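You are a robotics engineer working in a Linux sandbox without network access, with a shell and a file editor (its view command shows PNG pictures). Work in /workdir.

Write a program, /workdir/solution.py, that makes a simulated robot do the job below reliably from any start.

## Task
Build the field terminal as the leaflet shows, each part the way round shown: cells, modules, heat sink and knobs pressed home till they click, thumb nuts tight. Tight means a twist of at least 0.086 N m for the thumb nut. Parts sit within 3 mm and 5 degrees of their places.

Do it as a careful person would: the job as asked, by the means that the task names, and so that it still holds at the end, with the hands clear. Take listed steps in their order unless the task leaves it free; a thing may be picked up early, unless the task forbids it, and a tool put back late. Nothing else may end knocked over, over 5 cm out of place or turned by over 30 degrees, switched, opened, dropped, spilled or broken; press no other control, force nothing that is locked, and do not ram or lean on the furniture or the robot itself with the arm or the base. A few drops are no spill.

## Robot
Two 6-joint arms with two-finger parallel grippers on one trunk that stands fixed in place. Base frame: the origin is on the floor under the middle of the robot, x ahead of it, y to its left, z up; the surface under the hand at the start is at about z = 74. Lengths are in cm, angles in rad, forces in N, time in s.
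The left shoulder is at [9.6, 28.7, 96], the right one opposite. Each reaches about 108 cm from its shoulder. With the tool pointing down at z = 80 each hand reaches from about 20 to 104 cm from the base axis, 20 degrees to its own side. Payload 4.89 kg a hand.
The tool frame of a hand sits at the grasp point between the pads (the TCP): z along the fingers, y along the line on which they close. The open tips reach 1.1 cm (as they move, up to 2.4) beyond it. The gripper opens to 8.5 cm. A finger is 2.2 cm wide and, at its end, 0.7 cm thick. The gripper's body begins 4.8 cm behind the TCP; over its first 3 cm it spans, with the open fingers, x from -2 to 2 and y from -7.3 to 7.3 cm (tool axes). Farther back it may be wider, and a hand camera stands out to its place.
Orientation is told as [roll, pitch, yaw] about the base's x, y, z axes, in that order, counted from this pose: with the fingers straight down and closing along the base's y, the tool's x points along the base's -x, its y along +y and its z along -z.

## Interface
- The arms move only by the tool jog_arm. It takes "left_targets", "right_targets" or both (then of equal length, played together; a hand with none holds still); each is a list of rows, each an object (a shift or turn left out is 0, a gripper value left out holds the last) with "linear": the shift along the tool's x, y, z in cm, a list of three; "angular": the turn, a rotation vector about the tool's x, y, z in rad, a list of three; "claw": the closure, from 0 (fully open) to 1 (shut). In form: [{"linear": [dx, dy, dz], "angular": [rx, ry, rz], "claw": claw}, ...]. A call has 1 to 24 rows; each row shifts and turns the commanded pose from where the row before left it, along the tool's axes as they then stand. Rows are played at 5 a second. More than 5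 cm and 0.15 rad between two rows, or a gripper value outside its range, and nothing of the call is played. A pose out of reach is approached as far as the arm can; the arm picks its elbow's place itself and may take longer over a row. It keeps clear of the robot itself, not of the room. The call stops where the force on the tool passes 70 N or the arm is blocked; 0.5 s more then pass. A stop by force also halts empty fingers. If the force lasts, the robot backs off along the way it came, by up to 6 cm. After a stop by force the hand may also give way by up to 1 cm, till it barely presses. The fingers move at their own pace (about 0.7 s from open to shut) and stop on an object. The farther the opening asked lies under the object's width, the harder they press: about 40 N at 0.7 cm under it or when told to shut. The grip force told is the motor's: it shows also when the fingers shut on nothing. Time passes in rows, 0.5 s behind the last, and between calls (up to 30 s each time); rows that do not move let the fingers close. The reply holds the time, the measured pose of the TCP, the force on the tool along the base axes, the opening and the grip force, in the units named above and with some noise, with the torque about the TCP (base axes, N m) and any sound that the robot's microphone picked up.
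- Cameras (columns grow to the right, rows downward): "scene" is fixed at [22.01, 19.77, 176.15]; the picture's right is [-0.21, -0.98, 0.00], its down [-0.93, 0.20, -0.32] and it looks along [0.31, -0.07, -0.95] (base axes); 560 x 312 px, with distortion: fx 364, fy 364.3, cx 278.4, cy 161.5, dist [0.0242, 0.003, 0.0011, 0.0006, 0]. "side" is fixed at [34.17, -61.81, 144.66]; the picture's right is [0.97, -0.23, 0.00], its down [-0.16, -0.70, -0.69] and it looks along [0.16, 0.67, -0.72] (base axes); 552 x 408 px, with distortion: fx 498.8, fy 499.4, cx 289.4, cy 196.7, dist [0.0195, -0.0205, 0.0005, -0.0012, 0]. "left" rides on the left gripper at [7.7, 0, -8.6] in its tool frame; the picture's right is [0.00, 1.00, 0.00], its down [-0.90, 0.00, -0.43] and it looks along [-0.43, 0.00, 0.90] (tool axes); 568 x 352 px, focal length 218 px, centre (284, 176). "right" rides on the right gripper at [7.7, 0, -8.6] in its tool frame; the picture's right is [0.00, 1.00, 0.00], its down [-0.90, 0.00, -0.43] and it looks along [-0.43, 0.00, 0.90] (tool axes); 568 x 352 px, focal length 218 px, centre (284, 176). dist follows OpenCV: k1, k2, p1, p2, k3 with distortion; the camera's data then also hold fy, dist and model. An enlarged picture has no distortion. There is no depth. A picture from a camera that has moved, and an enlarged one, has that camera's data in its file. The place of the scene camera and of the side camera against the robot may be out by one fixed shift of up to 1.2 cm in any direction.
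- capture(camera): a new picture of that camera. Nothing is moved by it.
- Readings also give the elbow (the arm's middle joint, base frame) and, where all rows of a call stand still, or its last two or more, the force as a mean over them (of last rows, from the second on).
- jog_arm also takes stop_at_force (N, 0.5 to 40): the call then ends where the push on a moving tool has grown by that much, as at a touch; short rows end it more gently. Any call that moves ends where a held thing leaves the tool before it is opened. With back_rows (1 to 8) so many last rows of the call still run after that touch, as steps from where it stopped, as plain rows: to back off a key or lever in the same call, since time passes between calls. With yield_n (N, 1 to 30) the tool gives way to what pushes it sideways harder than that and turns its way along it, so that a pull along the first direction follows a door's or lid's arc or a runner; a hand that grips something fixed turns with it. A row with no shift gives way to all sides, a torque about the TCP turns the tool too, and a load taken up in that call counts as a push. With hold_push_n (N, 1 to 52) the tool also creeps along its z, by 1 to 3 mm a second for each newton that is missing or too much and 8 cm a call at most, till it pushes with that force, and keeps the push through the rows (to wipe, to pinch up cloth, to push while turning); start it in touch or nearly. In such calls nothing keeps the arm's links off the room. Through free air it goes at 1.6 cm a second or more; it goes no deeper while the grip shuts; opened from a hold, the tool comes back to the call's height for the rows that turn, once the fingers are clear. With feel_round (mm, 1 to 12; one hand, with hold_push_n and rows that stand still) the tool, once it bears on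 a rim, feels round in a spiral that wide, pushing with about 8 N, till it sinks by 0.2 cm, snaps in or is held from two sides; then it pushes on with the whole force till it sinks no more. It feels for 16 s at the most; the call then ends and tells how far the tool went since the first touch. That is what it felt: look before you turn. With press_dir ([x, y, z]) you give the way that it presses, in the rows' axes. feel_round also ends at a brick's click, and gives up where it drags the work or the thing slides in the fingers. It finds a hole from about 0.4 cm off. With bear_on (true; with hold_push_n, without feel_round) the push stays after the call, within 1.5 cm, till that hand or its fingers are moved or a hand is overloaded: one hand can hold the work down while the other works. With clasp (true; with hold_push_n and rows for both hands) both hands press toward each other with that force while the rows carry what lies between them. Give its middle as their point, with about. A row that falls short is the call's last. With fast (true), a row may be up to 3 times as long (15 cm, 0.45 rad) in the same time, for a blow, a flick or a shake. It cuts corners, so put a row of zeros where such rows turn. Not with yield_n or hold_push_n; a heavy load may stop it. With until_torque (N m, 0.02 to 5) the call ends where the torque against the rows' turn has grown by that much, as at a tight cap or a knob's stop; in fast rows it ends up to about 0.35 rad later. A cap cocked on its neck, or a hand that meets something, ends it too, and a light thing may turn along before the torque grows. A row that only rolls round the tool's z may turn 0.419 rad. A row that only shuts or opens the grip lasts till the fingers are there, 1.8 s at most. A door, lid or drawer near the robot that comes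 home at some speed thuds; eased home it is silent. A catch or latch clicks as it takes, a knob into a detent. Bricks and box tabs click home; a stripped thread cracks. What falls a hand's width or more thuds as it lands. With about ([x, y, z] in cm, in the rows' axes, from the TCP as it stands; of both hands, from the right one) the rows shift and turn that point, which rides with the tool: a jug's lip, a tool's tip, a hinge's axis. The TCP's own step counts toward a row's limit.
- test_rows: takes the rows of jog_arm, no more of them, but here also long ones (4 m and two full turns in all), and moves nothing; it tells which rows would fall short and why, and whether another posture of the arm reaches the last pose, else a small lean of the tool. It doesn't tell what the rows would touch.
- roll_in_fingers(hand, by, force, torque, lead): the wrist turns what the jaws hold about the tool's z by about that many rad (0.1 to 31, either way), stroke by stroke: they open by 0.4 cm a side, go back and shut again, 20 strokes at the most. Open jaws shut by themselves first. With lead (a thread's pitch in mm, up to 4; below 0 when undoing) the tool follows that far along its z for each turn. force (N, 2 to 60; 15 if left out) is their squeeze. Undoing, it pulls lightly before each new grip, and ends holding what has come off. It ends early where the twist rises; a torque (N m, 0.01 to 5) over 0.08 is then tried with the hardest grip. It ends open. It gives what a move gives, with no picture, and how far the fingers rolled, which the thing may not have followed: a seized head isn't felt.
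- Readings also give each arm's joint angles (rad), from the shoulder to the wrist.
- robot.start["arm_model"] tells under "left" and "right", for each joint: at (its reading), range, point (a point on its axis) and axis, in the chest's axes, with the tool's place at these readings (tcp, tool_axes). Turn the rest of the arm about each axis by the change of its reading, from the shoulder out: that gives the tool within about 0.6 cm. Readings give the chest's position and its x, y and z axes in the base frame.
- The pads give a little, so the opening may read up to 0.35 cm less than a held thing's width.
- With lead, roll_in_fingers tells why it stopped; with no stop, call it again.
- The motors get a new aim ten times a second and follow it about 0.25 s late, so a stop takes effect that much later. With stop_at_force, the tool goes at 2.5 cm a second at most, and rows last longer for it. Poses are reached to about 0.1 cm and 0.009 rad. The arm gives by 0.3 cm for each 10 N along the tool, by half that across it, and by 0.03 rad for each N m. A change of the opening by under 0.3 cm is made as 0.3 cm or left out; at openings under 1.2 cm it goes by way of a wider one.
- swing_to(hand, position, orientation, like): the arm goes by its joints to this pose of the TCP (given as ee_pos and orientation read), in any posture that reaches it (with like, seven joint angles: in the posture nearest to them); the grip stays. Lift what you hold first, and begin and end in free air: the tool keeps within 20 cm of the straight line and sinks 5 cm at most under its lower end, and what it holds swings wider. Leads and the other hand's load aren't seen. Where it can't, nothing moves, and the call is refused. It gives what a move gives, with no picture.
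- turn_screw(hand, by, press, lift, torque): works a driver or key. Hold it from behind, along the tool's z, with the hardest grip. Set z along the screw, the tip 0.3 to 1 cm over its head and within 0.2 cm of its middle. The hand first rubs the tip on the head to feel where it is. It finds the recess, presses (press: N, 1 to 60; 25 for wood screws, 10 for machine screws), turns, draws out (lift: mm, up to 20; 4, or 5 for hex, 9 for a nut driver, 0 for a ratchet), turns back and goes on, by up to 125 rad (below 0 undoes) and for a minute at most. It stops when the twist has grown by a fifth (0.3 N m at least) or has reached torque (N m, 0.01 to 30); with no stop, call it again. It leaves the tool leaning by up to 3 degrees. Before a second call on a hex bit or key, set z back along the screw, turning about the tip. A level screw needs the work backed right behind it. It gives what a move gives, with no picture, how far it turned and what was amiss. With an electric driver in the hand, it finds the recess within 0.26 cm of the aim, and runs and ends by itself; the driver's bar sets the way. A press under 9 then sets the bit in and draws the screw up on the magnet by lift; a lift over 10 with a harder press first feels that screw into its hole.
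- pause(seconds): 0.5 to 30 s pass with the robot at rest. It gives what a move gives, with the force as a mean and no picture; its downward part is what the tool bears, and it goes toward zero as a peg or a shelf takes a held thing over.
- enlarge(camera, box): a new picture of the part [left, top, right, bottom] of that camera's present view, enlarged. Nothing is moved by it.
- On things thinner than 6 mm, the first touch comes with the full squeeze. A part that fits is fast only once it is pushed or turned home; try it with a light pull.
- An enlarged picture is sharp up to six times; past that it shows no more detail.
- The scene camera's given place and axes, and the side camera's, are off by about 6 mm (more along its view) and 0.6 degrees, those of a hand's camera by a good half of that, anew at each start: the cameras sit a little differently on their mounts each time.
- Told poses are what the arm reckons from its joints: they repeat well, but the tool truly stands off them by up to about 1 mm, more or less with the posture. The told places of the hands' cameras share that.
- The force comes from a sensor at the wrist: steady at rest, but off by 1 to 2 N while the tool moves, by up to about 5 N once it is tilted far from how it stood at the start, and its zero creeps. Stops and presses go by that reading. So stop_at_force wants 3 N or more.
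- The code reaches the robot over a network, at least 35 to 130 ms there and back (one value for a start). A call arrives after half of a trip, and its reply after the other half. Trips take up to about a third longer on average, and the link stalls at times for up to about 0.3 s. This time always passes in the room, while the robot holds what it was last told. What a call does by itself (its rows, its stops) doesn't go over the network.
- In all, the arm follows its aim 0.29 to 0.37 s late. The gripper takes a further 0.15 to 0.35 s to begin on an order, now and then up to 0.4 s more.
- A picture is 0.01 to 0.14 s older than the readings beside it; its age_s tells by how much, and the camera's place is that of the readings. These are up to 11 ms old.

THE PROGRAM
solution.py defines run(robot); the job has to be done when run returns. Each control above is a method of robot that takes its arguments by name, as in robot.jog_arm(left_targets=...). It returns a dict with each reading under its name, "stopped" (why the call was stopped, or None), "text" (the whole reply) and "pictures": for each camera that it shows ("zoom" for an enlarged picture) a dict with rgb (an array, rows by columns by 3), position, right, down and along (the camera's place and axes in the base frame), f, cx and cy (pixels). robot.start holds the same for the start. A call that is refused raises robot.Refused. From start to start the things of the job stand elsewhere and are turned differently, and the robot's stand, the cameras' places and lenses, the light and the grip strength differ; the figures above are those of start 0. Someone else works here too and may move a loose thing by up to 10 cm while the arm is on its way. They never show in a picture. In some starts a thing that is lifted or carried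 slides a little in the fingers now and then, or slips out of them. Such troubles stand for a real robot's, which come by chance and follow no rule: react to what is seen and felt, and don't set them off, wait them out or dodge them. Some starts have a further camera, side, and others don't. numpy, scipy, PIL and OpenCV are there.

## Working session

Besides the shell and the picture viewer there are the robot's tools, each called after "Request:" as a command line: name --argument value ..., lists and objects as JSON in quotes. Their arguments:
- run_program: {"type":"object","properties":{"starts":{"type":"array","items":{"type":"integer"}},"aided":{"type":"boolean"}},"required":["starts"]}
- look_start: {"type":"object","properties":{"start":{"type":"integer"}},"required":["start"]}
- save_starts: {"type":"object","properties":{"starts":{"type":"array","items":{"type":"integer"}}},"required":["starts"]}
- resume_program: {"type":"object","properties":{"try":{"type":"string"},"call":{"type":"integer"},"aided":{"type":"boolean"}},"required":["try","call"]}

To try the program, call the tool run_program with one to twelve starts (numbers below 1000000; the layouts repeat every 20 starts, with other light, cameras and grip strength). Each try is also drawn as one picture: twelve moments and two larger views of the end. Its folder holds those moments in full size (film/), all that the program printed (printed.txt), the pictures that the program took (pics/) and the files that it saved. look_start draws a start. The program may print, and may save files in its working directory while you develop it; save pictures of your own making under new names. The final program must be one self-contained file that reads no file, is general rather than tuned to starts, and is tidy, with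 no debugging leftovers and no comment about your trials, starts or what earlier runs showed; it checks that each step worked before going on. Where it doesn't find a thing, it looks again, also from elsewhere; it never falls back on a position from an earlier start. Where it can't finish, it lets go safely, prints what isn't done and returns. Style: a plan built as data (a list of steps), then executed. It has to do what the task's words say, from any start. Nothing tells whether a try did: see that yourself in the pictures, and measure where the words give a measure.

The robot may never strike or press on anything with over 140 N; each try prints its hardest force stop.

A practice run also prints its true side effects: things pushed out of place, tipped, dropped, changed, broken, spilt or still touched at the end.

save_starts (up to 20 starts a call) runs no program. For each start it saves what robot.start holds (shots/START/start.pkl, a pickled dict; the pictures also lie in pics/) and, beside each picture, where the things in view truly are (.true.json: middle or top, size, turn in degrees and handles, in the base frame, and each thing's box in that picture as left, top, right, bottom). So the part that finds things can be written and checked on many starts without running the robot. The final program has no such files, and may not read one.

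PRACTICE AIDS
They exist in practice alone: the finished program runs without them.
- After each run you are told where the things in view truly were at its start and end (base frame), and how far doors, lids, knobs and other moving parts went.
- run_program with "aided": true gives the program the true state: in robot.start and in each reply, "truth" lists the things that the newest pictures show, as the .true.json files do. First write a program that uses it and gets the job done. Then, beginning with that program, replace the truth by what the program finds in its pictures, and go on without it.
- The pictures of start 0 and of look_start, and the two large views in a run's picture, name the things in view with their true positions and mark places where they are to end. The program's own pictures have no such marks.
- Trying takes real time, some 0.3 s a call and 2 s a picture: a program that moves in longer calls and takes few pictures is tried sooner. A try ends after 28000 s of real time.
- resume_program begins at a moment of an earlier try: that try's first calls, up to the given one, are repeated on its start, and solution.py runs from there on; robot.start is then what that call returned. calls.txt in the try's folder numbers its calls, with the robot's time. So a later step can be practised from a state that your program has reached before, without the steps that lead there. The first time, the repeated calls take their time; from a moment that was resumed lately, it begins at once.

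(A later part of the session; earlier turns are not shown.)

```bash
cd /workdir && cat dev/p0_head.py dev/p5_hand.py dev/p6_plan.py
```

```text
"""Builds the field terminal from the loose parts on the bench.

The hand cameras survey the bench and are calibrated on the case. PLAN then lists the parts in the leaflet's order.
Each is found by its colours, measured by fitting its shape to the edges in a close picture, gripped, measured again
in the fingers, lowered into its guides by feel, laid, clicked or screwed home, and checked by sight. A part that was
moved, has slid or has fallen is looked for and taken up anew.
"""
# ----------------------------------------------------------------------------
# The hands
# ----------------------------------------------------------------------------

CAMERA = np.array([7.7, 0.0, -8.6])
CAMERA_TILT = 0.445
FULL_OPEN = 8.5
GIVE = 0.047


class Trouble(Exception):
    """Something did not go as planned, and may be tried again."""


class Stuck(Exception):
    """The work can't go on."""


def tool_at(x, y, z, yaw=0.0, pitch=0.0):
    return shift(x, y, z) @ turn(z=yaw) @ turn(y=pitch) @ DOWN


def camera_at(x, y, z, yaw=0.0, pitch=0.0):
    return tool_at(x, y, z, yaw, pitch) @ shift(*-CAMERA)


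class Hand:
    def __init__(self, robot, side, sounds):
        self.robot, self.side, self.sounds = robot, side, sounds
        self.sign = 1 if side == 'left' else -1
        self.base = apply(shift(*robot.start['chest position']), robot.start['arm_model'][side]['point'][0])
        self.rest = tool_at(40, self.sign * 52, 106)
        self.mount = np.eye(4)
        self.load, self.bumped = None, False
        self.read(robot.start)
        self.aim = self.pose

    def call(self, control, **arguments):
        try:
            return getattr(self.robot, control)(**arguments)
        except self.robot.Refused as refusal:
            raise Trouble(f'{control} was refused: {refusal}') from refusal

    def read(self, reply):
        self.pose = shift(*reply[self.side + '_ee_pos'])
        self.pose[:3, :3] = Rotation.from_euler('xyz', reply[self.side + '_orientation']).as_matrix() @ DOWN[:3, :3]
        self.force = np.array(reply[self.side + '_ft_force'])
        self.opening = reply[self.side + '_grip_width']
        self.squeeze = reply[self.side + '_gripper_force']
        self.stopped = reply['stopped']
        if reply.get('heard'):
            self.sounds.append(str(reply['heard']))

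    def wrist_middle(self, place):
        """The yaw at which the last joint stands in the middle of its range."""
        out = (place - self.base)[:2]
        return np.arctan2(out[1], out[0]) + self.sign * np.arcsin(13.3 / max(np.linalg.norm(out), 14.0))

    def yaw_of(self, pose):
        middle = self.wrist_middle(pose[:3, 3])
        return middle + wrap(heading(pose @ DOWN) - middle)

    def wrist_spare(self, pose):
        return 3.05 - abs(self.yaw_of(pose) - self.wrist_middle(pose[:3, 3]))

    def reaches(self, pose):
        wrist = apply(pose, (0, 0, -24.2)) - self.base
        out = np.sqrt(max(wrist[0] ** 2 + wrist[1] ** 2 - 13.3 ** 2, 0))
        return out > 18 and np.hypot(out - 9.5, wrist[2]) < 81 and self.wrist_spare(pose) > 0

    def play(self, poses, opening=None, rest=1, **options):
        """Plays one row for each pose and then `rest` still ones. False if the call was stopped."""
        poses = list(poses) + [poses[-1] if len(poses) else self.aim] * rest
        for first in range(0, len(poses), 24):
            rows, path = [], [self.aim] + poses[first:first + 24]
            for before, after in zip(path, path[1:]):
                step = inv(before) @ after
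                rows.append({'linear': step[:3, 3].round(5).tolist(), 'angular': rotvec(step).round(6).tolist()})
            if opening is not None:
                rows[0]['claw'] = float(np.clip(1 - opening / FULL_OPEN, 0, 1))
            self.read(self.call('jog_arm', **{self.side + '_targets': rows}, **options))
            self.aim = path[-1]
            if self.stopped:
                self.settle(0.0)
                return False
        return True

    def settle(self, slack=0.2):
        """Takes the measured pose for the commanded one where the two have come apart."""
        self.aim = self.aim.copy()
        if np.linalg.norm((self.aim - self.pose)[:3, 3]) > slack:
            self.aim[:3, 3] = self.pose[:3, 3]
        if np.linalg.norm(rotvec(self.aim @ inv(self.pose))) > 0.015:
            self.aim[:3, :3] = self.pose[:3, :3]

    def line(self, start, goal, stride=4.5):
        """Poses along a straight, eased move; the wrist turns the way that its range allows."""
        yaws = np.array([self.yaw_of(start), self.yaw_of(goal)])
        leans = np.array([rotvec(turn(z=-yaw) @ pose @ DOWN) for yaw, pose in zip(yaws, (start, goal))])
        swing = abs(yaws[1] - yaws[0]) + np.linalg.norm(leans[1] - leans[0])
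        count = int(np.ceil(max(np.linalg.norm(goal[:3, 3] - start[:3, 3]) / stride, swing / 0.145, 1e-3)))
        pace = np.r_[0.3, 0.7, np.ones(count - 1), 0.7, 0.3] if count > 2 else np.ones(count)
        return [shift(*(start[:3, 3] + s * (goal[:3, 3] - start[:3, 3]))) @ turn(z=yaws[0] + s * (yaws[1] - yaws[0]))
                @ turn(*(leans[0] + s * (leans[1] - leans[0]))) @ DOWN for s in np.cumsum(pace) / pace.sum()]

    def move(self, *goals, opening=None, stride=4.5, rest=2, **options):
        poses, start = [], self.aim
        for goal in goals:
            poses += self.line(start, goal, stride)
            start = goal
        if not self.play(poses, opening, rest, **options):
            self.bumped = self.bumped or 'left the tool' not in self.stopped
            raise Trouble(f'the {self.side} arm was stopped: {self.stopped}')
        if rest >= 2:
            self.settle()

    def feel(self, goal, force=8, stride=0.5, rest=0):
        """Moves gently towards the goal. False if something was touched on the way."""
        return self.play(self.line(self.aim, goal, stride), rest=rest, stop_at_force=force)

    def push(self, force):
        """Presses down. The commanded pose is left deeper than the hand, by what the arm gives for each newton."""
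        if self.play([], rest=6, hold_push_n=force, press_dir=(-self.aim[2, :3]).round(4).tolist()):
            self.aim = raised(self.aim, (self.pose - self.aim)[2, 3] - GIVE * max(self.force[2], 0))

    def ease(self):
        """Takes nearly all of the push off."""
        self.play([raised(self.aim, 0.85 * max((self.pose - self.aim)[2, 3], 0))])

    def fingers(self, opening):
        self.play([], opening, rest=4)

    def holding(self):
        return self.load is not None and self.squeeze > 8 and -0.45 < self.opening - self.load.grip.width < 0.18

    def part(self):
        """Where the held part is."""
        return self.pose @ self.load.pose

    def clutter(self):
        return [(gripper_shape(self.opening), self.pose)]

    def look(self, points=None, margin=12):
        """A picture of this hand's camera, enlarged to show these points."""
        if points is None:
            return View(self.call('capture', camera=self.side)['pictures'][self.side], self.mount, self.clutter())
        lens = self.pose @ shift(*CAMERA) @ turn(y=-CAMERA_TILT) @ turn(z=np.pi / 2) @ self.mount
        local = apply(inv(lens), points)
        pixels = (284, 176) + 218.2 * local[:, :2] / np.maximum(local[:, 2:], 1.0)
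        return self.look_at_box(*(pixels.min(0) - margin), *(pixels.max(0) + margin))

    def look_at_box(self, left, top, right, bottom):
        width = np.clip(max(right - left, (bottom - top) * 568 / 352), 95, 568)
        size = np.array([width, width * 352 / 568])
        corner = np.clip(np.array([left + right, top + bottom]) / 2 - size / 2, 0, (568, 352) - size)
        area = [int(round(v)) for v in (*corner, *(corner + size))]
        picture = self.call('enlarge', camera=self.side, box=area)['pictures']['zoom']
        return View(picture, self.mount, self.clutter())
# ----------------------------------------------------------------------------
# The plan
# ----------------------------------------------------------------------------

@dataclass(frozen=True)
class Grip:
    """A way to hold a part: the tool's turn about the part's z, the part's width between the pads, the height of
    the fingertips over what it rests on, the tool's lean about the closing line and its shift across that line.
    With a grip that `fits`, the part can be put into the case; the others only serve to move it."""
    kind: Kind
    turn: float
    width: float
    tip: float
    fits: bool = True
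    offset: float = 0.0
    tumble: int = 0
    lean: float = 0.0
    less: float = 0.0
    aside: float = 0.0

    def ground(self):
        return shift(y=self.offset) @ self.kind.ground(self.tumble, self.turn)

    def pose(self, above=0.0):
        """The tool in the part's frame."""
        corner = shift(x=self.aside - 0.7 * np.sign(self.lean), z=above + self.tip + 1.1 * abs(np.sin(self.lean)))
        return self.ground() @ corner @ turn(y=self.lean) @ shift(z=tip_reach(self.width)) @ DOWN

    def resembles(self, other):
        return abs(wrap(self.turn - other.turn)) < 0.4 and (self.tumble, self.lean) == (other.tumble, other.lean)

    def variants(self, spot):
        """This grip for a part that lies so, maybe tipped over: with the tool leaning, less deep, or off the middle."""
        shifts = [0.0] if spot.sure else np.array([0, -1, 1]) * np.clip(0.4 * self.kind.look.radius, 0.6, 1.2)
        for tumble in (0, -1, 1, 2) if self.kind.tumbles else (0,):
            if tilt(spot.pose @ replace(self, tumble=tumble).ground()) < 0.97:
                leans = (0, -0.25, 0.25, -0.5, 0.5) + ((-0.85, 0.85) if tumble else ())
                for lean, less, aside in product(leans, (0, 0.3), shifts):
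                    yield replace(self, tumble=tumble, lean=lean, less=less, aside=aside,
                                  tip=less + (0.2 if tumble else self.tip),
                                  fits=self.fits and not (tumble or lean or aside))


def grips(kind, first, count, *more, **named):
    return [Grip(kind, first + k * TURN / count, *more, **named) for k in range(count)]


GRIPS = [*grips(RADIO, TURN / 4, 2, 2.4, 0.17), *grips(RADIO, 0, 2, 3.2, 0.17, fits=False),
         *grips(PROCESSOR, 0, 2, 3.2, 0.17), *grips(PROCESSOR, TURN / 4, 2, 4.2, 0.17, fits=False),
         *grips(CELL, 0, 2, 1.82, 0.38), *grips(CELL, TURN / 4, 2, 6.5, 0.4, fits=False),
         *grips(SPEAKER, 0, 24, 2.6, 0.66),
         *grips(SINK, 0, 4, 2.6, 0.4),
         *grips(DISPLAY, 0, 2, 5.4, 0.2),
         *grips(KEYBOARD, 0, 2, 5.4, 0.2),
         *grips(PLATE, 0, 2, 3.7, -0.1, offset=0.085),
         *grips(KNOB, 0, 24, 1.8, 0.3),
         *grips(NUT, 0, 24, 1.57, 0.33)]


@dataclass(frozen=True)
class Step:
    """One part to fit. Its underside ends at `seat` in the case's frame, and meets its guides `entry` above
    that; `inside` above the seat it is surely in them. It is then laid down, clicked home or screwed tight.
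    Where the fingertips would meet the parts below, it is let go at `hang` above the seat."""
    name: str
    kind: Kind
    seat: tuple
    entry: float
    inside: float
    finish: str
    turns: tuple = (0.0,)
    roll: float = 0.0
    pin: float = 0.0
    hang: float = 0.0


ANY_TURN = tuple(np.arange(12) * TURN / 12)
PLAN = [Step('radio module', RADIO, (2.8, 4.8, FLOOR), 0.37, 0.3, 'click'),
        Step('processor module', PROCESSOR, (-2.3, 4.8, FLOOR), 0.37, 0.3, 'click'),
        Step('front cell', CELL, (0, -6.2, 0.66), 1.27, 0.85, 'click', roll=-0.3),
        Step('back cell', CELL, (0, -3.1, 0.66), 1.27, 0.85, 'click', roll=-0.2),
        Step('speaker', SPEAKER, (0, 0.3, FLOOR), 0.5, 0.25, 'lay', (TURN / 4, -TURN / 4)),
        Step('heat sink', SINK, (-2.0, 4.8, FLOOR + 0.72), 0.3, 0.27, 'click', tuple(np.arange(4) * TURN / 4)),
        Step('display', DISPLAY, (0, 4.1, 2.65), 0.5, 0.22, 'lay', (0, TURN / 2)),
        Step('keyboard', KEYBOARD, (0, -4.1, 2.65), 0.5, 0.22, 'lay'),
        Step('face plate', PLATE, (0, 0, RIM + 0.05), 1.6, 0.7, 'lay', hang=0.4)]
PLAN += [Step(f'knob {n}', KNOB, (x, y, 4.25), SHAFT_TOP - 4.25, 0.45, 'click', ANY_TURN, pin=0.6)
         for n, (x, y) in enumerate(SHAFTS, 1)]
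PLAN += [Step(f'thumb nut {n}', NUT, (x, y, 4.2), STUD_TOP - 4.2, 0.6, 'screw', ANY_TURN, pin=0.5)
         for n, (x, y) in enumerate(STUDS, 1)]
```

```bash
cd /workdir && sed -n 1,360p dev/p8_job.py
```

```text
# ----------------------------------------------------------------------------
# The work
# ----------------------------------------------------------------------------

STATIONS = [(38, -28), (58, -28), (78, -28), (78, 5), (58, 5), (38, 5), (38, 38), (58, 38), (78, 38)]
OVERVIEW = (114, 0, 454, 211)
CARRY = TABLE + 6.5
COARSE, FINE = ((0.6, 0.4), (0.25, 0.15, 0.1, 0.06)), ((0.3, 0.2), (0.15, 0.1, 0.06))
SIDEWAYS = np.vstack([np.eye(2), -np.eye(2)])
NUDGES = np.array([(0, 0), (-0.7, 0), (1, 0), (0, 1), (0, -1), (-2, 0), (2, 0), (0, 2), (0, -2)])
TIGHT = 0.15


def freedom(kind, slide, sink, tip, spin):
    """How far a part's pose may be off, without the turns that leave its look the same."""
    return np.array([slide, slide, sink, 0 if kind is CELL else tip, tip, spin if kind.period else 0])


def best_fit(fits):
    return max(fits, key=lambda result: result[1])


class Job:
    def __init__(self, robot):
        self.bench, self.sounds, self.tried = Bench(), [], []
        self.hands = self.left, self.right = Hand(robot, 'left', self.sounds), Hand(robot, 'right', self.sounds)
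        self.hand = self.right

    # Getting about

    def go(self, goal, opening=None):
        """Travels to the goal: gently with a load, and by feel where there is little room."""
        hand = self.hand
        gap, points = self.bench.route(hand, goal)
        guard = {'stop_at_force': 15} if gap < 0.6 or hand.bumped else {}
        hand.move(*points, opening=opening, stride=2.2 if hand.load else 4.5, **guard)

    def use(self, hand):
        if hand is not self.hand:
            self.go(self.hand.rest)
            self.hand = hand

    def lift(self):
        """Straight up, till the fingers and their load are above the case."""
        hand = self.hand
        lowest = apply(hand.aim, list(product((-1.1, 1.1), (0,), (2.6,))))[:, 2].min()
        if hand.load:
            lowest = min(lowest, hand.load.kind.corners(hand.aim @ hand.load.pose)[:, 2].min())
        if lowest < CARRY - 0.1:
            hand.move(raised(hand.aim, CARRY - lowest), stride=1.5)

    def hover(self, x, y, dx, dy):
        """Takes the camera high above the bench, this far aside of a place that it is to see."""
        pitch = 0.06 - np.arctan2(max(x - 69, 0), 42)
        self.go(camera_at(max(min(x, 69) + dx, 33), y + dy, TABLE + 42, 0, pitch))

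    def lookout(self, tool, opening):
        """A pose over the given one from which the camera looks down on the part."""
        poses = [raised(tool @ shift(x=-aside), rise) for aside in (6, 3, 0) for rise in (9, 12, 15)]
        poses = [pose for pose in poses if self.hand.reaches(pose)] or [raised(tool, 8)]
        return max(poses, key=lambda pose: min(self.bench.clearance([pose], opening), 1.5))

    # Looking

    def prepare(self):
        bench = self.bench
        self.left.move(self.left.rest)
        for _ in range(2):
            stations, bench.records = self.photograph()
            for sighting in CASE.sightings(stations)[:2]:
                bench.case = sighting.pose
                if self.calibrate(self.left) and self.calibrate(self.right):
                    bench.take_stock(stations)
                    note_stock(self.bench)
                    return
        raise Stuck('the case is not to be seen')

    def record(self, case=None):
        return Record(self.hand, self.hand.aim, self.hand.look_at_box(*OVERVIEW), case)

    def photograph(self):
        """Three neighbouring views of each part of the bench, and a record of the first."""
        stations = []
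        for x, y in STATIONS:
            self.use(self.left if y > 20 else self.right)
            stations.append([])
            for dx, dy in ((0, 0), (-4, 2), (-2, -3.4)):
                self.hover(x, y, dx, dy)
                stations[-1].append(self.record())
        return [[record.view for record in records] for records in stations], [records[0] for records in stations]

    def record_case(self):
        """Pictures the case as it is now, so that anything that falls into it will stand out."""
        bench = self.bench
        self.go(camera_at(*bench.case[:2, 3], TABLE + 30, 0, 0.06))
        bench.records = [record for record in bench.records if record.case is None] + [self.record(bench.case)]

    def calibrate(self, hand):
        """Finds how the hand's camera sits on its mount, from views all round the case."""
        bench = self.bench
        self.use(hand)
        for _ in range(2):
            views = []
            middle = bench.case[:3, 3] + (0, 0, 2)
            for yaw, pitch in ((-2.36, 0), (-0.79, 0), (-0.79, -0.45), (0.79, -0.45), (0.79, 0), (2.36, 0)):
                yaw, slant = yaw + hand.wrist_middle(middle), 0.15 - pitch
                sight = np.array([np.cos(yaw) * np.sin(slant), np.sin(yaw) * np.sin(slant), -np.cos(slant)])
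                self.go(camera_at(*(middle - 23 * sight), yaw, pitch))
                views.append(hand.look(CASE.corners(bench.case, 0.5), 0))
            x = start = np.r_[np.zeros(6), bench.case[:2, 3], heading(bench.case)]
            spread = np.array([0.5] * 3 + [0.01] * 3 + [2, 2, 0.2])
            for reaches in ((1.2, 0.8, 0.5), (0.3, 0.2, 0.1, 0.06)):
                groups = [Edges(view, CASE.solids, on_table(*x[6:]), 0.3) for view in views]
                x, share = solve(groups, lambda x, view: inv(view.told @ twist(x[:6])) @ on_table(*x[6:]),
                                 x, start, spread, reaches)
                hand.mount[:] = twist(x[:6])
            note('calibrated', hand.side, x, share)
            if share > 0.72:
                bench.case = on_table(*x[6:])
                return True
            hand.mount[:] = np.eye(4)
            self.search_case()
        return False

    def search_case(self):
        """Looks for the case round the place where it stood."""
        bench, look = self.bench, Look(self.bench.built, TURN, 0.2)
        self.hover(*bench.case[:2, 3], -6, 0)
        view = self.case_view(12)
        place = look.search([view], spread_places(bench.case[:2, 3], 11, look.step, look.yaws[::2]))[1]
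        note('searched case', place)
        bench.case = on_table(*place)

    def case_view(self, pad=0.0):
        hand = self.hand
        view = hand.look(apply(self.bench.case, CASE.look.bounds + np.sign(CASE.look.bounds) * (pad, pad, 0)), 0)
        if hand.load:
            view.clutter.append((hand.load.kind.solids, hand.part()))
        return view

    def measure_case(self, views, around=()):
        """Updates the case's pose. False if the views don't show it where it was."""
        bench = self.bench
        level = on_table(*bench.case[:2, 3], heading(bench.case))
        pose, share = fit(views, bench.built, level, (1, 1, 0.15, 0.003, 0.003, 0.1), ((1.0, 0.6),) + FINE, 0.2, around)
        note('  case', six(inv(bench.case) @ pose), share)
        if share > 0.55:
            bench.case = pose
        return share > 0.55

    def confirm(self, spot):
        """Looks closely at the part or, failing that, at its like nearby. Returns the spot and the view."""
        hand, kind = self.hand, spot.kind
        nearby = [seen for seen in kind.sightings([[hand.look()]], self.bench.hidden)
                  if seen.score > 0.55 and distance(seen.pose, spot.pose) < 12 and not self.bench.known(seen)]
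        nearby.sort(key=lambda seen: 0.3 * (distance(seen.pose, spot.pose) > 3) - seen.score)
        note('  nearby', [(round(float(s.score), 2), *s.pose[:2, 3].round(1).tolist()) for s in nearby[:4]])
        for seen in nearby[:2] + [spot]:
            view = hand.look(kind.corners(seen.pose, 1.2))
            if kind.period:
                guess = seen.pose @ turn(z=kind.period * round(heading(inv(seen.pose) @ spot.pose) / kind.period))
            else:
                guess = shift(*seen.pose[:3, 3])
            guesses = [guess, spot.pose] if distance(guess, spot.pose) < 3 else [guess]
            pose, share = self.fit_upright(view, kind, guesses)
            note('  close look', six(inv(spot.pose) @ pose), share)
            if share > 0.68:
                return Spot(kind, pose, CONFIRMED, sure=True), view
        return None, None

    @staticmethod
    def fit_upright(view, kind, guesses):
        """The pose on the bench, near one of the guesses, that suits the view best, and the share of edges met."""
        def fitted(guess, rounds):
            return fit([view], kind.plain, guess, freedom(kind, 1, 0, 0, 0.2), rounds, 0.1)

        if kind is RADIO:
            guesses = guesses + [guess @ shift(y=2.3) @ turn(z=np.pi) for guess in guesses]
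        best = best_fit(fitted(guess, rounds) for guess in guesses for rounds in (COARSE, FINE[1:]))
        for step in (0.2 * kind.look.radius, 0.1 * kind.look.radius):
            if best[1] < 0.9:
                best = best_fit([best] + [fitted(best[0] @ shift(*step * way), FINE) for way in SIDEWAYS])
        return best

    def fit_anyhow(self, views, spot):
        """The spot that suits the views best when the part may also be tilted or lie the other way round."""
        kind, spread, scene = spot.kind, freedom(spot.kind, 0.8, 0.8, 0.3, 0.3), self.bench.scene()
        middle, centre, spacing = shift(*kind.middle), shift(*spot.middle), 0.08 + 0.02 * kind.look.radius

        def fitted(guess):
            pose, share = fit(views, kind.solids, guess, spread, COARSE, spacing, scene, faint=True)
            seen, whole = (sum(len(Edges(view, kind.solids, pose, spacing, around, True).points) for view in views)
                           for around in (scene, ()))
            sunk = max(TABLE - 0.3 - apply(pose, kind.vertices)[:, 2].min(), 0)
            return pose, share * min(seen / (0.6 * whole + 1), 1) - sunk

        best = fitted(spot.pose)
        if kind.period or abs(spot.pose[2, 2]) < 0.7:
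            best = best_fit([best, fitted(centre @ turn(z=np.pi) @ inv(centre) @ spot.pose)])
        leans = [sign * np.eye(3)[axis] for axis in (0, 1) for sign in (1, -1) if spread[3 + axis]]
        for size in (0.5, 0.25):
            best = best_fit([best] + [fitted(best[0] @ middle @ turn(*size * lean) @ inv(middle)) for lean in leans])
        return Spot(kind, *best)

    @staticmethod
    def right_way_up(views, spot):
        """Knobs and nuts look much the same from both ends; the bore or the collar tells which is the underside."""
        kind, middle = spot.kind, shift(*spot.kind.middle)

        def evidence(pose):
            around = [(kind.solids, pose)]
            count = sum(len(Edges(view, kind.solids[:1], pose, 0.06, around).points) for view in views)
            share = count and fit(views, kind.solids[:1], pose, (0.05, 0.05, 0.03, 0, 0, 0), FINE[1:], 0.06, around)[1]
            note('   underside', tilt(pose), count, share)
            return count * (share - 0.45)

        return replace(spot, pose=max((spot.pose, spot.pose @ middle @ turn(x=np.pi) @ inv(middle)), key=evidence))

    def examine(self, kind, site, change=None):
        """Looks from three sides for a part that may lie anyhow at the site, where it shows as a change.
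        Returns its likeliest spot, with the score 0 if there is none."""
        bench, reach = self.bench, 1.5 + 0.5 * kind.look.radius
        if self.hand.sign * site[1] < -14:
            self.use(self.left if self.hand is self.right else self.right)
        views, wide = [], reach + kind.look.radius
        space = apply(on_table(*site[:2], 0), list(product((-wide, wide), (-wide, wide), (0, 4))))
        for dx, dy in ((0, 0), (-12, 9), (-12, -9)):
            self.hover(*site[:2], dx, dy)
            views.append(self.hand.look(space, 0))

        def new(spot):
            possible = spot.score > 0.25 and bench.skyline.gap(spot.middle[None]) > 0 and not bench.known(spot)
            return possible and (change is None or change.at(spot.middle) > 0.08)

        fits = [(self.fit_anyhow(views, spot), spot) for spot in list(filter(new, kind.strays(views, site, reach)))[:6]]
        for f, s in fits: note('   stray', s.score, s.middle, f.score, f.middle, tilt(f.pose), heading(f.pose), change and change.at(f.middle))
        for fine, rough in fits:
            fine.score *= min(rough.score / 0.55, 1) * max(0.88 ** len(self.tried_at(fine)), 0.6)
        fits = [(fine, fine.score * rough.score ** 0.3 - 0.01 * tilt(fine.pose)) for fine, rough in fits if new(fine)]
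        spot = best_fit(fits + [(Spot(kind, shift(*site), 0.0), 0.0)])[0]
        return self.right_way_up(views, spot) if fits and kind in (KNOB, NUT) else spot

    def compare(self, kind, record):
        """Takes a record's view again, and tells what has changed in it."""
        bench = self.bench
        self.use(record.hand)
        self.go(record.tool)
        view = self.record().view
        if record.case is None:
            return Change(kind, record.view, view, np.eye(4), bench.vacated, CASE.corners(bench.case, 0.3))
        self.measure_case([view])
        return Change(kind, record.view, view, bench.case @ inv(record.case), bench.vacated)

    def search(self, kind, site):
        """Looks for a lost part wherever something has changed, from the site outward, and ever less choosily."""
        best, visited = Spot(kind, shift(*site), 0.0), []
        for count, record in enumerate(sorted(self.bench.records, key=lambda record: record.remoteness(site))):
            change, enough = self.compare(kind, record), max(0.64 - 0.04 * count, 0.45)
            note('  changes', record.case is not None, [(*p[:2].round(1).tolist(), round(change.at(p), 2)) for p in change.sites()])
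            for point in sorted(change.sites(), key=lambda point: np.linalg.norm(point - site)):
                if best.score < 0.76 and all(np.linalg.norm(point - other) > 1.5 for other in visited):
                    visited.append(point)
                    best = max(best, self.examine(kind, point, change), key=lambda spot: spot.score)
            if best.score >= enough:
                break
        return best

    # Picking a part up

    def tried_at(self, spot):
        """The grips that have failed here."""
        return [grip for grip, point in self.tried if np.linalg.norm(point - spot.middle) < 1.5]

    def grasp_for(self, spot):
        """The hand and grip that take this part best, if any does; a grip fit for the case is preferred."""
        bench, tried, choices = self.bench, self.tried_at(spot), [(-np.inf, None, None)]
        near = [solid for solid in bench.built
                if np.linalg.norm(apply(bench.case, solid.middle) - spot.middle) < solid.radius + 10]
        case = Solids(near) if near and not spot.sure else None
        for grip in chain(*(grip.variants(spot) for grip in GRIPS if grip.kind is spot.kind)):
            tool, ground = spot.pose @ grip.pose(), spot.pose @ grip.ground()
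            if tilt(tool @ DOWN) > 1.0:
                continue
            poses = [spot.pose @ grip.pose(above) for above in (0, 1, 2, 5, 8)]
            gap = min(bench.clearance(poses, self.opening_for(spot, grip), ignore=spot, case=case),
                      bench.clearance([tool], grip.width, ignore=spot, case=case) + 0.1)
            merit = min(gap, 1.2) + 0.03 * min(gap, 5) + 4 * min(gap - 0.05, 0)
            merit += 0.9 * (grip.fits and spot.sure and not grip.less) - 0.5 * grip.less - 0.3 * bool(grip.aside)
            merit -= 0.3 * abs(wrap(grip.tumble * TURN / 4 + grip.lean)) + 0.3 * tilt(ground) + 0.5 * abs(tool[2, 1])
            merit -= 1.5 * sum(map(grip.resembles, tried)) + 6 * max(TABLE - ground[2, 3] - grip.tip - 0.05, 0)
            for hand in self.hands if spot.sure or gap > -1.2 else ():
                if hand.sign * tool[1, 3] > -14 and hand.reaches(raised(tool, 8)):
                    ease = 0.02 * hand.wrist_spare(tool) - 0.3 * (hand.wrist_spare(tool) < 0.25)
                    ease += 0.003 * hand.sign * tool[1, 3] + 0.04 * (hand is self.hand)
                    choices.append((merit + ease, hand, grip))
        note('  grasp', spot.middle, tilt(spot.pose), *[c[1] and (c[1].side, round(c[2].turn, 2), c[2].tumble, c[2].lean, c[2].less, round(float(c[2].aside), 1), round(float(c[0]), 1)) for c in [max(choices, key=lambda c: c[0])]])
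        return max(choices, key=lambda choice: choice[0])[1:]

    @staticmethod
    def opening_for(spot, grip):
        return min(grip.width + (1.4 if spot.sure else 0.9), FULL_OPEN)

    def pick(self, kind):
        """Takes hold of a part of this kind, wherever it lies."""
        bench, surveys = self.bench, 0
        for attempt in range(24):
            if not bench.candidates(kind):
                if surveys == 2:
                    break
                surveys += 1
                sightings = kind.sightings(self.photograph()[0], bench.hidden)
                bench.spots += [spot for spot in sightings if spot.score > 0.4 and not bench.known(spot)][:5]
                bench.spots.append(Spot(kind, bench.case, 0.7, astray=True))
                note_stock(bench)
            spot, choosy = bench.candidates(kind)[0], attempt < 12
            if spot.sure and not choosy:
                spot.sure, spot.score = False, URGENT
            spot = spot if spot.sure else self.locate(spot, choosy)
            if spot and self.take(spot):
                self.tried.clear()
                return
        raise Stuck(f'no {kind.name} could be picked up')

    def locate(self, expected, choosy):
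        """Finds how a part lies whose place is only roughly known. A mere guess has to be borne out well.
        While `choosy`, a part that stands on the bench is left to be measured from close by."""
        bench, kind = self.bench, expected.kind
        spot = (self.search if expected.astray else self.examine)(kind, expected.middle)
        bench.spots.remove(expected)
        leeway = 0.3 if box_gap(spot.middle, bench.case, CASE.look.bounds) < 1 else 0.7
        upright = tilt(spot.pose) < 0.15 and abs(spot.pose[2, 3] - TABLE - kind.lift) < leeway
        note('  located', spot.score, spot.middle, tilt(spot.pose), upright)
        if upright and choosy and spot.score > 0.6:
            return bench.enter(Spot(kind, on_table(*spot.pose[:2, 3], heading(spot.pose), kind.lift), URGENT, True))
        if spot.score > (0.45 if upright or expected.astray or expected.score == URGENT else 0.85):
            return bench.enter(Spot(kind, spot.pose, URGENT))
        if expected.score == URGENT and not expected.astray:
            bench.lose(kind, expected.pose)
        return None

    def take(self, expected):
        """One try at gripping the part at this spot."""
        bench = self.bench
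        hand, grip = self.grasp_for(expected)
        if not hand:
            bench.take_away(expected)
            return False
        self.tried.append((grip, expected.middle))
        self.use(hand)
        if not expected.sure:
            return self.grasp(expected, grip, [])
        opening = self.opening_for(expected, grip)
        self.go(self.lookout(expected.pose @ grip.pose(), opening), opening)
        bench.take_away(expected)
        spot, view = self.confirm(expected)
        bench.enter(spot or Spot(expected.kind, expected.pose, URGENT, astray=True))
        if not spot or distance(spot.pose, expected.pose) > 1.0 or abs(heading(inv(expected.pose) @ spot.pose)) > 0.2:
            self.tried.pop()
            return False
        return self.grasp(spot, grip, [view])
```

```bash
cd /workdir && sed -n 361,703p dev/p8_job.py
```

```text
    def grasp(self, spot, grip, views):
        """Comes down round the part and, if it is still there, shuts the fingers on it."""
        hand, bench, kind = self.hand, self.bench, spot.kind
        opening, tool = self.opening_for(spot, grip), spot.pose @ grip.pose()
        self.go(spot.pose @ grip.pose(7), opening)
        clear = hand.feel(spot.pose @ grip.pose(1.5), rest=2)
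        if not (clear and hand.feel(raised(tool, (hand.aim - hand.pose)[2, 3]), rest=2)):
            note('  touched on the way down', (hand.pose - tool)[:3, 3])
            if spot.sure or distance(hand.pose, tool) > 0.6:
                self.lift()
                return False
            hand.move(raised(hand.aim, 0.1))
        view = hand.look(kind.corners(spot.pose, 0.5))
        slack = freedom(kind, 0.3, 0, 0, 0.05) if spot.sure else freedom(kind, 0.3, 0.3, 0.1, 0.1)
        pose, there = fit([view], kind.solids, spot.pose, slack, FINE, 0.1, bench.scene(), faint=not spot.sure)
        if views:
            pose = fit(views + [view], kind.solids, spot.pose, freedom(kind, 1, 0.1, 0, 0.2), FINE[1:], 0.1)[0]
        note('  at grasp', six(inv(spot.pose) @ pose), 'tool', (hand.pose - tool)[:3, 3], there)
        if there > (0.5 if spot.sure else 0.35):
            hand.fingers(max(grip.width - 1.0, 0.0))
            ready = grip.fits and (spot.sure or kind.large)
            hand.load = Load(kind, grip, inv(hand.pose) @ pose, tries=ready * (2 if kind.large else 1))
            note('  shut', hand.opening, hand.squeeze, hand.force)
            if hand.holding() and (spot.sure or self.comes_free(spot)):
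                bench.take_away(spot)
                self.measure_load()
                return True
            hand.load = None
            hand.fingers(opening)
        self.lift()
        return False

    def comes_free(self, spot):
        """Lifts a part that lay by the case a little, and sets it back if the case comes along."""
        hand, bench, start = self.hand, self.bench, self.hand.aim
        if box_gap(spot.middle, bench.case, CASE.look.bounds) > spot.kind.look.radius + 1:
            return True
        if not hand.play(hand.line(start, raised(start, 1.2), 0.4), rest=2):
            return False
        views, spread = [self.case_view()], (0.5, 0.5, 0.5, 0.08, 0.08, 0.05)
        pose, share = best_fit(fit(views, bench.built, raised(bench.case, by), spread, COARSE, 0.2) for by in (0, 1))
        note('  lifted', six(inv(bench.case) @ pose), share)
        if share < 0.4 or apply(pose @ inv(bench.case), start[:3, 3])[2] < start[2, 3] + 0.6:
            return True
        hand.feel(start)
        return False

    def measure_load(self, margin=0.7):
        """Updates the pose of the part between the fingers. Returns the view, or None if that doesn't show the part
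        or shows that a small one has slid: one view can't tell well enough where to."""
        hand, kind, scene = self.hand, self.hand.load.kind, self.bench.scene()
        pose = hand.part()
        view = hand.look(kind.corners(pose, margin))

        def fitted(guess, *spread):
            return fit([view], kind.solids, guess, freedom(kind, *spread), FINE, 0.08, scene)

        found = fitted(pose, 0.3, 0.01, 0.003, 0.05)
        sunk = best_fit(fitted(raised(pose, -drop), 0.04, 0.2, 0.003, 0.02) for drop in (0, 0.3, 0.6, -0.3))
        free = fit([view], kind.solids, sunk[0], freedom(kind, 0.4, 0.3, 0.1, 0.05), COARSE, 0.08, scene)
        note('  load', *[f'{six(inv(pose) @ f[0])[:3]}/{f[1]:.2f}' for f in (found, sunk, free)], six(inv(pose) @ free[0])[3:])
        if free[1] > found[1] + (-0.01 if kind.large else 0.08):
            found = free
        if found[1] < 0.5:
            return None
        hand.load.pose = inv(hand.pose) @ found[0]
        slide = apply(found[0] - pose, kind.middle) @ hand.pose[:3, :3]
        note('  slide', slide)
        return view if kind.large or np.hypot(slide[0], slide[2]) < 0.16 else None

    def put_down(self):
        """Sets the part down where there is room, as upright as the tool can hold it."""
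        hand, bench = self.hand, self.bench
        load, kind = hand.load, hand.load.kind
        self.lift()
        place, up = bench.open_place(kind, hand), (DOWN @ load.pose)[:3, 2]
        pitch = np.clip(-np.arctan2(up[0], up[2]), -0.87, 0.87)
        tools = []
        for swing in (0, 1, -1, 2, -2, 3, -3, 4):
            tool = tool_at(0, 0, 0, hand.yaw_of(hand.aim) + swing * TURN / 8, pitch)
            corners = kind.corners(tool @ load.pose)
            tools.append(shift(*(place - np.r_[corners.mean(0)[:2], corners[:, 2].min()])) @ tool)
        tool = max(tools, key=lambda tool: (hand.reaches(raised(tool, 7)) and hand.wrist_spare(tool) > 0.4,
                                            min(bench.clearance([tool], load.grip.width + 1.4), 2)))
        self.go(raised(tool, CARRY - TABLE))
        if hand.feel(raised(tool, 1.8)):
            hand.feel(raised(tool, -0.6), 5, 0.15)
        pose = hand.part()
        note('  put down', pose[:3, 3], tilt(pose), pitch)
        if hand.holding() and tilt(pose) < 0.2 and not (kind.lift or load.grip.tumble):
            bench.enter(Spot(kind, on_table(*pose[:2, 3], heading(pose)), URGENT, sure=True))
        else:
            bench.enter(Spot(kind, pose, URGENT))
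        hand.load = None
        hand.fingers(min(load.grip.width + 1.4, FULL_OPEN))
        self.lift()

    def let_go(self):
        """Puts down whatever is held, or notes where it was lost, and takes the hand up."""
        hand = self.hand
        if hand.holding():
            self.put_down()
        elif hand.load:
            self.bench.lose(hand.load.kind, hand.part())
            hand.load = None
        self.lift()

    def fetch(self, step):
        """Ends holding the part in a grip with which it can be fitted."""
        for _ in range(12):
            if self.hand.holding() and (self.hand.load.tries or self.in_guides(step)):
                return
            self.let_go()
            self.pick(step.kind)
        raise Stuck(f'the {step.name} could not be gripped well')

    # Fitting a part

    def misfit(self, step, pose):
        """How far a part is from its place: sideways, upward and by the angle."""
        kind, middle = step.kind, shift(*step.kind.middle)
        off = inv(self.bench.case @ shift(*step.seat) @ middle) @ pose @ middle
        slant = abs(np.arcsin(off[2, 0])) if kind is CELL else tilt(off)
        return np.hypot(*off[:2, 3]), off[2, 3], max(slant, abs(wrap(heading(off), kind.period)) if kind.period else 0)

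    def in_guides(self, step):
        aside, above, angle = self.misfit(step, self.hand.part())
        return aside < 0.4 and above < step.inside and angle < 0.15

    def seat_for(self, step):
        """The part's pose in the case, turned about its own axis as suits the hand."""
        hand, bench, load = self.hand, self.bench, self.hand.load
        base = shift(*step.seat) @ shift(*step.kind.middle) @ turn(x=step.roll) @ shift(*-step.kind.middle)
        own = 0.0 if step.kind.period else heading(DOWN @ load.pose)

        def merit(seat):
            tool = bench.case @ seat @ inv(load.pose)
            gap = bench.clearance([raised(tool, 6)], hand.opening)
            return min(gap, 1.5) + min(hand.wrist_spare(tool), 0.4) * 5 + 0.1 * hand.wrist_spare(tool)

        return max((base @ turn(z=own + angle) for angle in step.turns), key=merit)

    def approach(self, step):
        """Brings the part over its seat. Returns the seat, and views of the case and the pin from the way there."""
        hand, bench, load = self.hand, self.bench, self.hand.load
        self.lift()
        for _ in range(3):
            seat = self.seat_for(step)
            tool = bench.case @ seat @ inv(load.pose)
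            self.go(self.lookout(raised(tool, CARRY - TABLE - step.seat[2] - 9), hand.opening))
            views = [self.case_view()]
            if self.measure_case(views):
                if step.pin:
                    views.append(hand.look(step.kind.corners(bench.case @ seat, 0.3)))
                self.go(raised(bench.case @ seat @ inv(load.pose), CARRY - TABLE - step.seat[2]))
                return seat, views
            self.search_case()
        raise Trouble('the case is not to be seen')

    def pin_offset(self, step, views):
        """How far the pin that takes the part stands from where the case's pose puts it."""
        hand, bench = self.hand, self.bench
        solids = pin(*step.seat[:2], step.pin, step.seat[2] + 0.1, step.seat[2] + step.entry)
        around = [(PLATE.solids, bench.case @ shift(z=RIM + 0.05))]
        views[-1].clutter.append((step.kind.solids, hand.part()))
        rounds = (0.15, 0.1), (0.08, 0.05)
        pose, share = fit(views, solids, bench.case, (0.1, 0.1, 0.05, 0, 0, 0), rounds, 0.05, around)
        note('  pin', six(inv(bench.case) @ pose), share)
        return pose @ inv(bench.case) if share > 0.5 else np.eye(4)

    def align(self, goal):
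        """Brings the part to this pose. The joints stick a little, so the hand comes in
        the same way each time and corrects its aim by what it missed the time before."""
        hand, load = self.hand, self.hand.load
        aim = goal @ inv(load.pose)
        side = 0.35 * unit(np.cross((0, 0, 1), aim[:3, 3] - hand.base))
        for gain in (1.0, 0.8, 0.7, 0.7, 0.7):
            above = raised(aim, 0.6)
            aside = shift(*side) @ above @ turn(0.015, 0.015, 0.015)
            if not hand.play(hand.line(hand.aim, aside, 1.0) + [aside, above, above, raised(aim, 0.3), aim], rest=2):
                raise Trouble(f'the {hand.side} arm was stopped: {hand.stopped}')
            pose = hand.part()
            miss = (load.kind.corners(pose) - load.kind.corners(goal))[:, :2]
            if np.linalg.norm(miss, axis=1).max() < 0.04 + 0.002 * load.kind.look.radius:
                break
            rest = inv(pose) @ goal
            aim = aim @ load.pose @ twist(gain * np.r_[rest[:3, 3], rotvec(rest)]) @ inv(load.pose)
        note('  align', (pose - goal)[:3, 3], rotvec(pose @ inv(goal)))

    def back_out(self, step):
        hand = self.hand
        hand.move(raised(hand.aim, step.entry + 1.0 - self.misfit(step, hand.part())[1]), stride=0.5)

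    def insert(self, step):
        """Lowers the part into its guides."""
        hand, bench, load = self.hand, self.bench, self.hand.load
        load.tries -= 1
        seat, earlier = self.approach(step)
        for dx, dy in NUDGES * (0.055 if step.pin else 0.09):
            if not hand.feel(raised(bench.case @ seat @ inv(load.pose), step.entry + 1.6), rest=2):
                raise Trouble(f'the {step.name} was stopped on its way down: {hand.stopped}')
            view = hand.holding() and self.measure_load(1.3 if step.pin else 0.7)
            if not view:
                load.tries = 0
                raise Trouble(f'the {step.name} is not in the fingers as it should be')
            if not self.measure_case([self.case_view()] + earlier[:1]):
                raise Trouble('the case is not where it was')
            target = shift(*hand.pose[:2, :2] @ (dx, dy)) @ bench.case @ seat
            if step.pin:
                target = self.pin_offset(step, earlier[1:] + [view]) @ target
            earlier = []
            self.align(raised(target, step.entry + 0.35))
            hand.feel(raised(hand.aim, (step.hang or -0.3) - step.entry - 0.35), 5, 0.12, rest=2 * bool(step.hang))
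            note('  touch', (hand.part() - target)[:3, 3], hand.force)
            if hand.holding() and (step.finish == 'lay' and not step.hang or not self.in_guides(step)):
                hand.push(8)
                note('  push', (hand.part() - target)[:3, 3], hand.force)
                hand.ease()
            if not hand.holding():
                raise Trouble(f'the {step.name} left the fingers')
            if self.in_guides(step) or self.clicked():
                return
            self.back_out(step)
        raise Trouble(f'the {step.name} does not go in')

    def clicked(self):
        return any('snap' in sound or 'click' in sound for sound in self.sounds)

    def lay(self, step):
        self.release(0.4)

    def click(self, step):
        """Presses the part, harder and harder, till it is heard to click."""
        hand = self.hand
        for force in (15, 25, 35, 45):
            if not self.clicked():
                hand.push(force)
                note('  push', force, self.misfit(step, hand.part())[1], hand.force)
        hand.ease()
        note('  eased', hand.force, (hand.pose - hand.aim)[:3, 3])
        if not self.clicked():
            hand.load.tries = 0
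            self.back_out(step)
            raise Trouble(f'the {step.name} does not click')
        self.release(0.8 if step.pin else 0.4)

    def screw(self, step):
        """Runs the nut down its stud and makes sure that it stands up to the twist."""
        hand, bench, load = self.hand, self.bench, self.hand.load
        for _ in range(7):
            hand.read(hand.call('roll_in_fingers', hand=hand.side, by=25, force=15, torque=TIGHT, lead=0.8))
            hand.aim, stiff = hand.pose, hand.stopped
            if hand.opening < 1.0:
                raise Trouble(f'the {step.name} came off its stud')
            guess = shift(*hand.part()[:3, 3])
            pose, share = fit([hand.look(NUT.corners(guess, 1.0))], NUT.solids, guess, (0.5, 0.5, 0.1, 0, 0, 0),
                              COARSE, 0.08, bench.scene())
            note('  rolled', stiff, six(inv(guess) @ pose), share, 'height', pose[2, 3] - TABLE, guess[2, 3] - TABLE)
            pose = pose if share > 0.5 else guess
            hand.move(tool_at(*pose[:2, 3], pose[2, 3] + load.grip.pose()[2, 3], hand.yaw_of(hand.pose)), stride=0.5)
            load.pose = inv(hand.pose) @ pose
            if stiff and self.resists():
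                return self.release(0.8)
        raise Stuck(f'the {step.name} does not come tight')

    def resists(self):
        hand = self.hand
        if hand.yaw_of(hand.aim) - hand.wrist_middle(hand.aim[:3, 3]) < -2.4:
            hand.move(hand.aim @ turn(z=-1.0))
        hand.fingers(0.0)
        stopped = not hand.play([hand.aim @ turn(z=0.03 * k) for k in range(1, 17)], rest=0, until_torque=TIGHT)
        note('  twist', stopped, hand.opening)
        hand.fingers(hand.load.grip.width + 0.8)
        return stopped

    def release(self, gap):
        hand = self.hand
        width, hand.load = hand.load.grip.width, None
        hand.fingers(width + gap)
        hand.move(hand.aim @ shift(z=-2.5), stride=0.7, rest=0)
        self.lift()

    def inspect(self, step):
        """Checks by sight that the part sits in its place."""
        hand, bench, kind = self.hand, self.bench, step.kind

        def in_place(pose, slack):
            return (np.abs(self.misfit(step, pose)) < slack * np.array([0.25, 0.25, 0.07])).all()

        self.go(self.lookout(raised(hand.aim, -9), hand.opening))
        self.measure_case([self.case_view()], [(kind.solids, bench.case @ shift(*step.seat))])
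        seat = bench.case @ shift(*step.seat)
        pose, share = fit([hand.look(kind.corners(seat, 0.8))], kind.solids, seat, freedom(kind, 0.3, 0.1, 0.05, 0.05),
                          FINE, 0.08, bench.scene())
        note('  seated', six(inv(seat) @ pose), share)
        if share > 0.55 and in_place(pose, 1):
            return
        spot, felt = self.examine(kind, apply(seat, kind.middle)), step.finish != 'lay'
        if in_place(spot.pose, 2.5 if felt else 1) if spot.score > 0.5 else felt:
            return
        bench.lose(kind, seat)
        self.sounds.clear()
        raise Trouble(f'the {step.name} is not in its place')

    def do(self, step):
        self.sounds.clear()
        for attempt in range(12):
            try:
                note('=====', step.name)
                if not attempt:
                    self.record_case()
                self.fetch(step)
                if not self.in_guides(step):
                    self.insert(step)
                {'lay': self.lay, 'click': self.click, 'screw': self.screw}[step.finish](step)
                self.inspect(step)
                return self.bench.add(step)
            except Trouble as trouble:
                note('TROUBLE', str(trouble))
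        raise Stuck(f'the {step.name} could not be fitted')

    def withdraw(self):
        for _ in range(3):
            try:
                self.let_go()
                return self.go(self.hand.rest)
            except Trouble as trouble:
                print(f'While clearing the hands: {trouble}.')


def run(robot):
    job = Job(robot)
    try:
        job.prepare()
        for step in PLAN:
            job.do(step)
    except Exception as reason:
        note(traceback.format_exc()[-700:])
        print(f'Stopped: {reason}.')
    job.withdraw()
    left_over = [step.name for step in PLAN if step not in job.bench.done]
    print('Not done: ' + ', '.join(left_over) if left_over else 'The terminal is built.')
```

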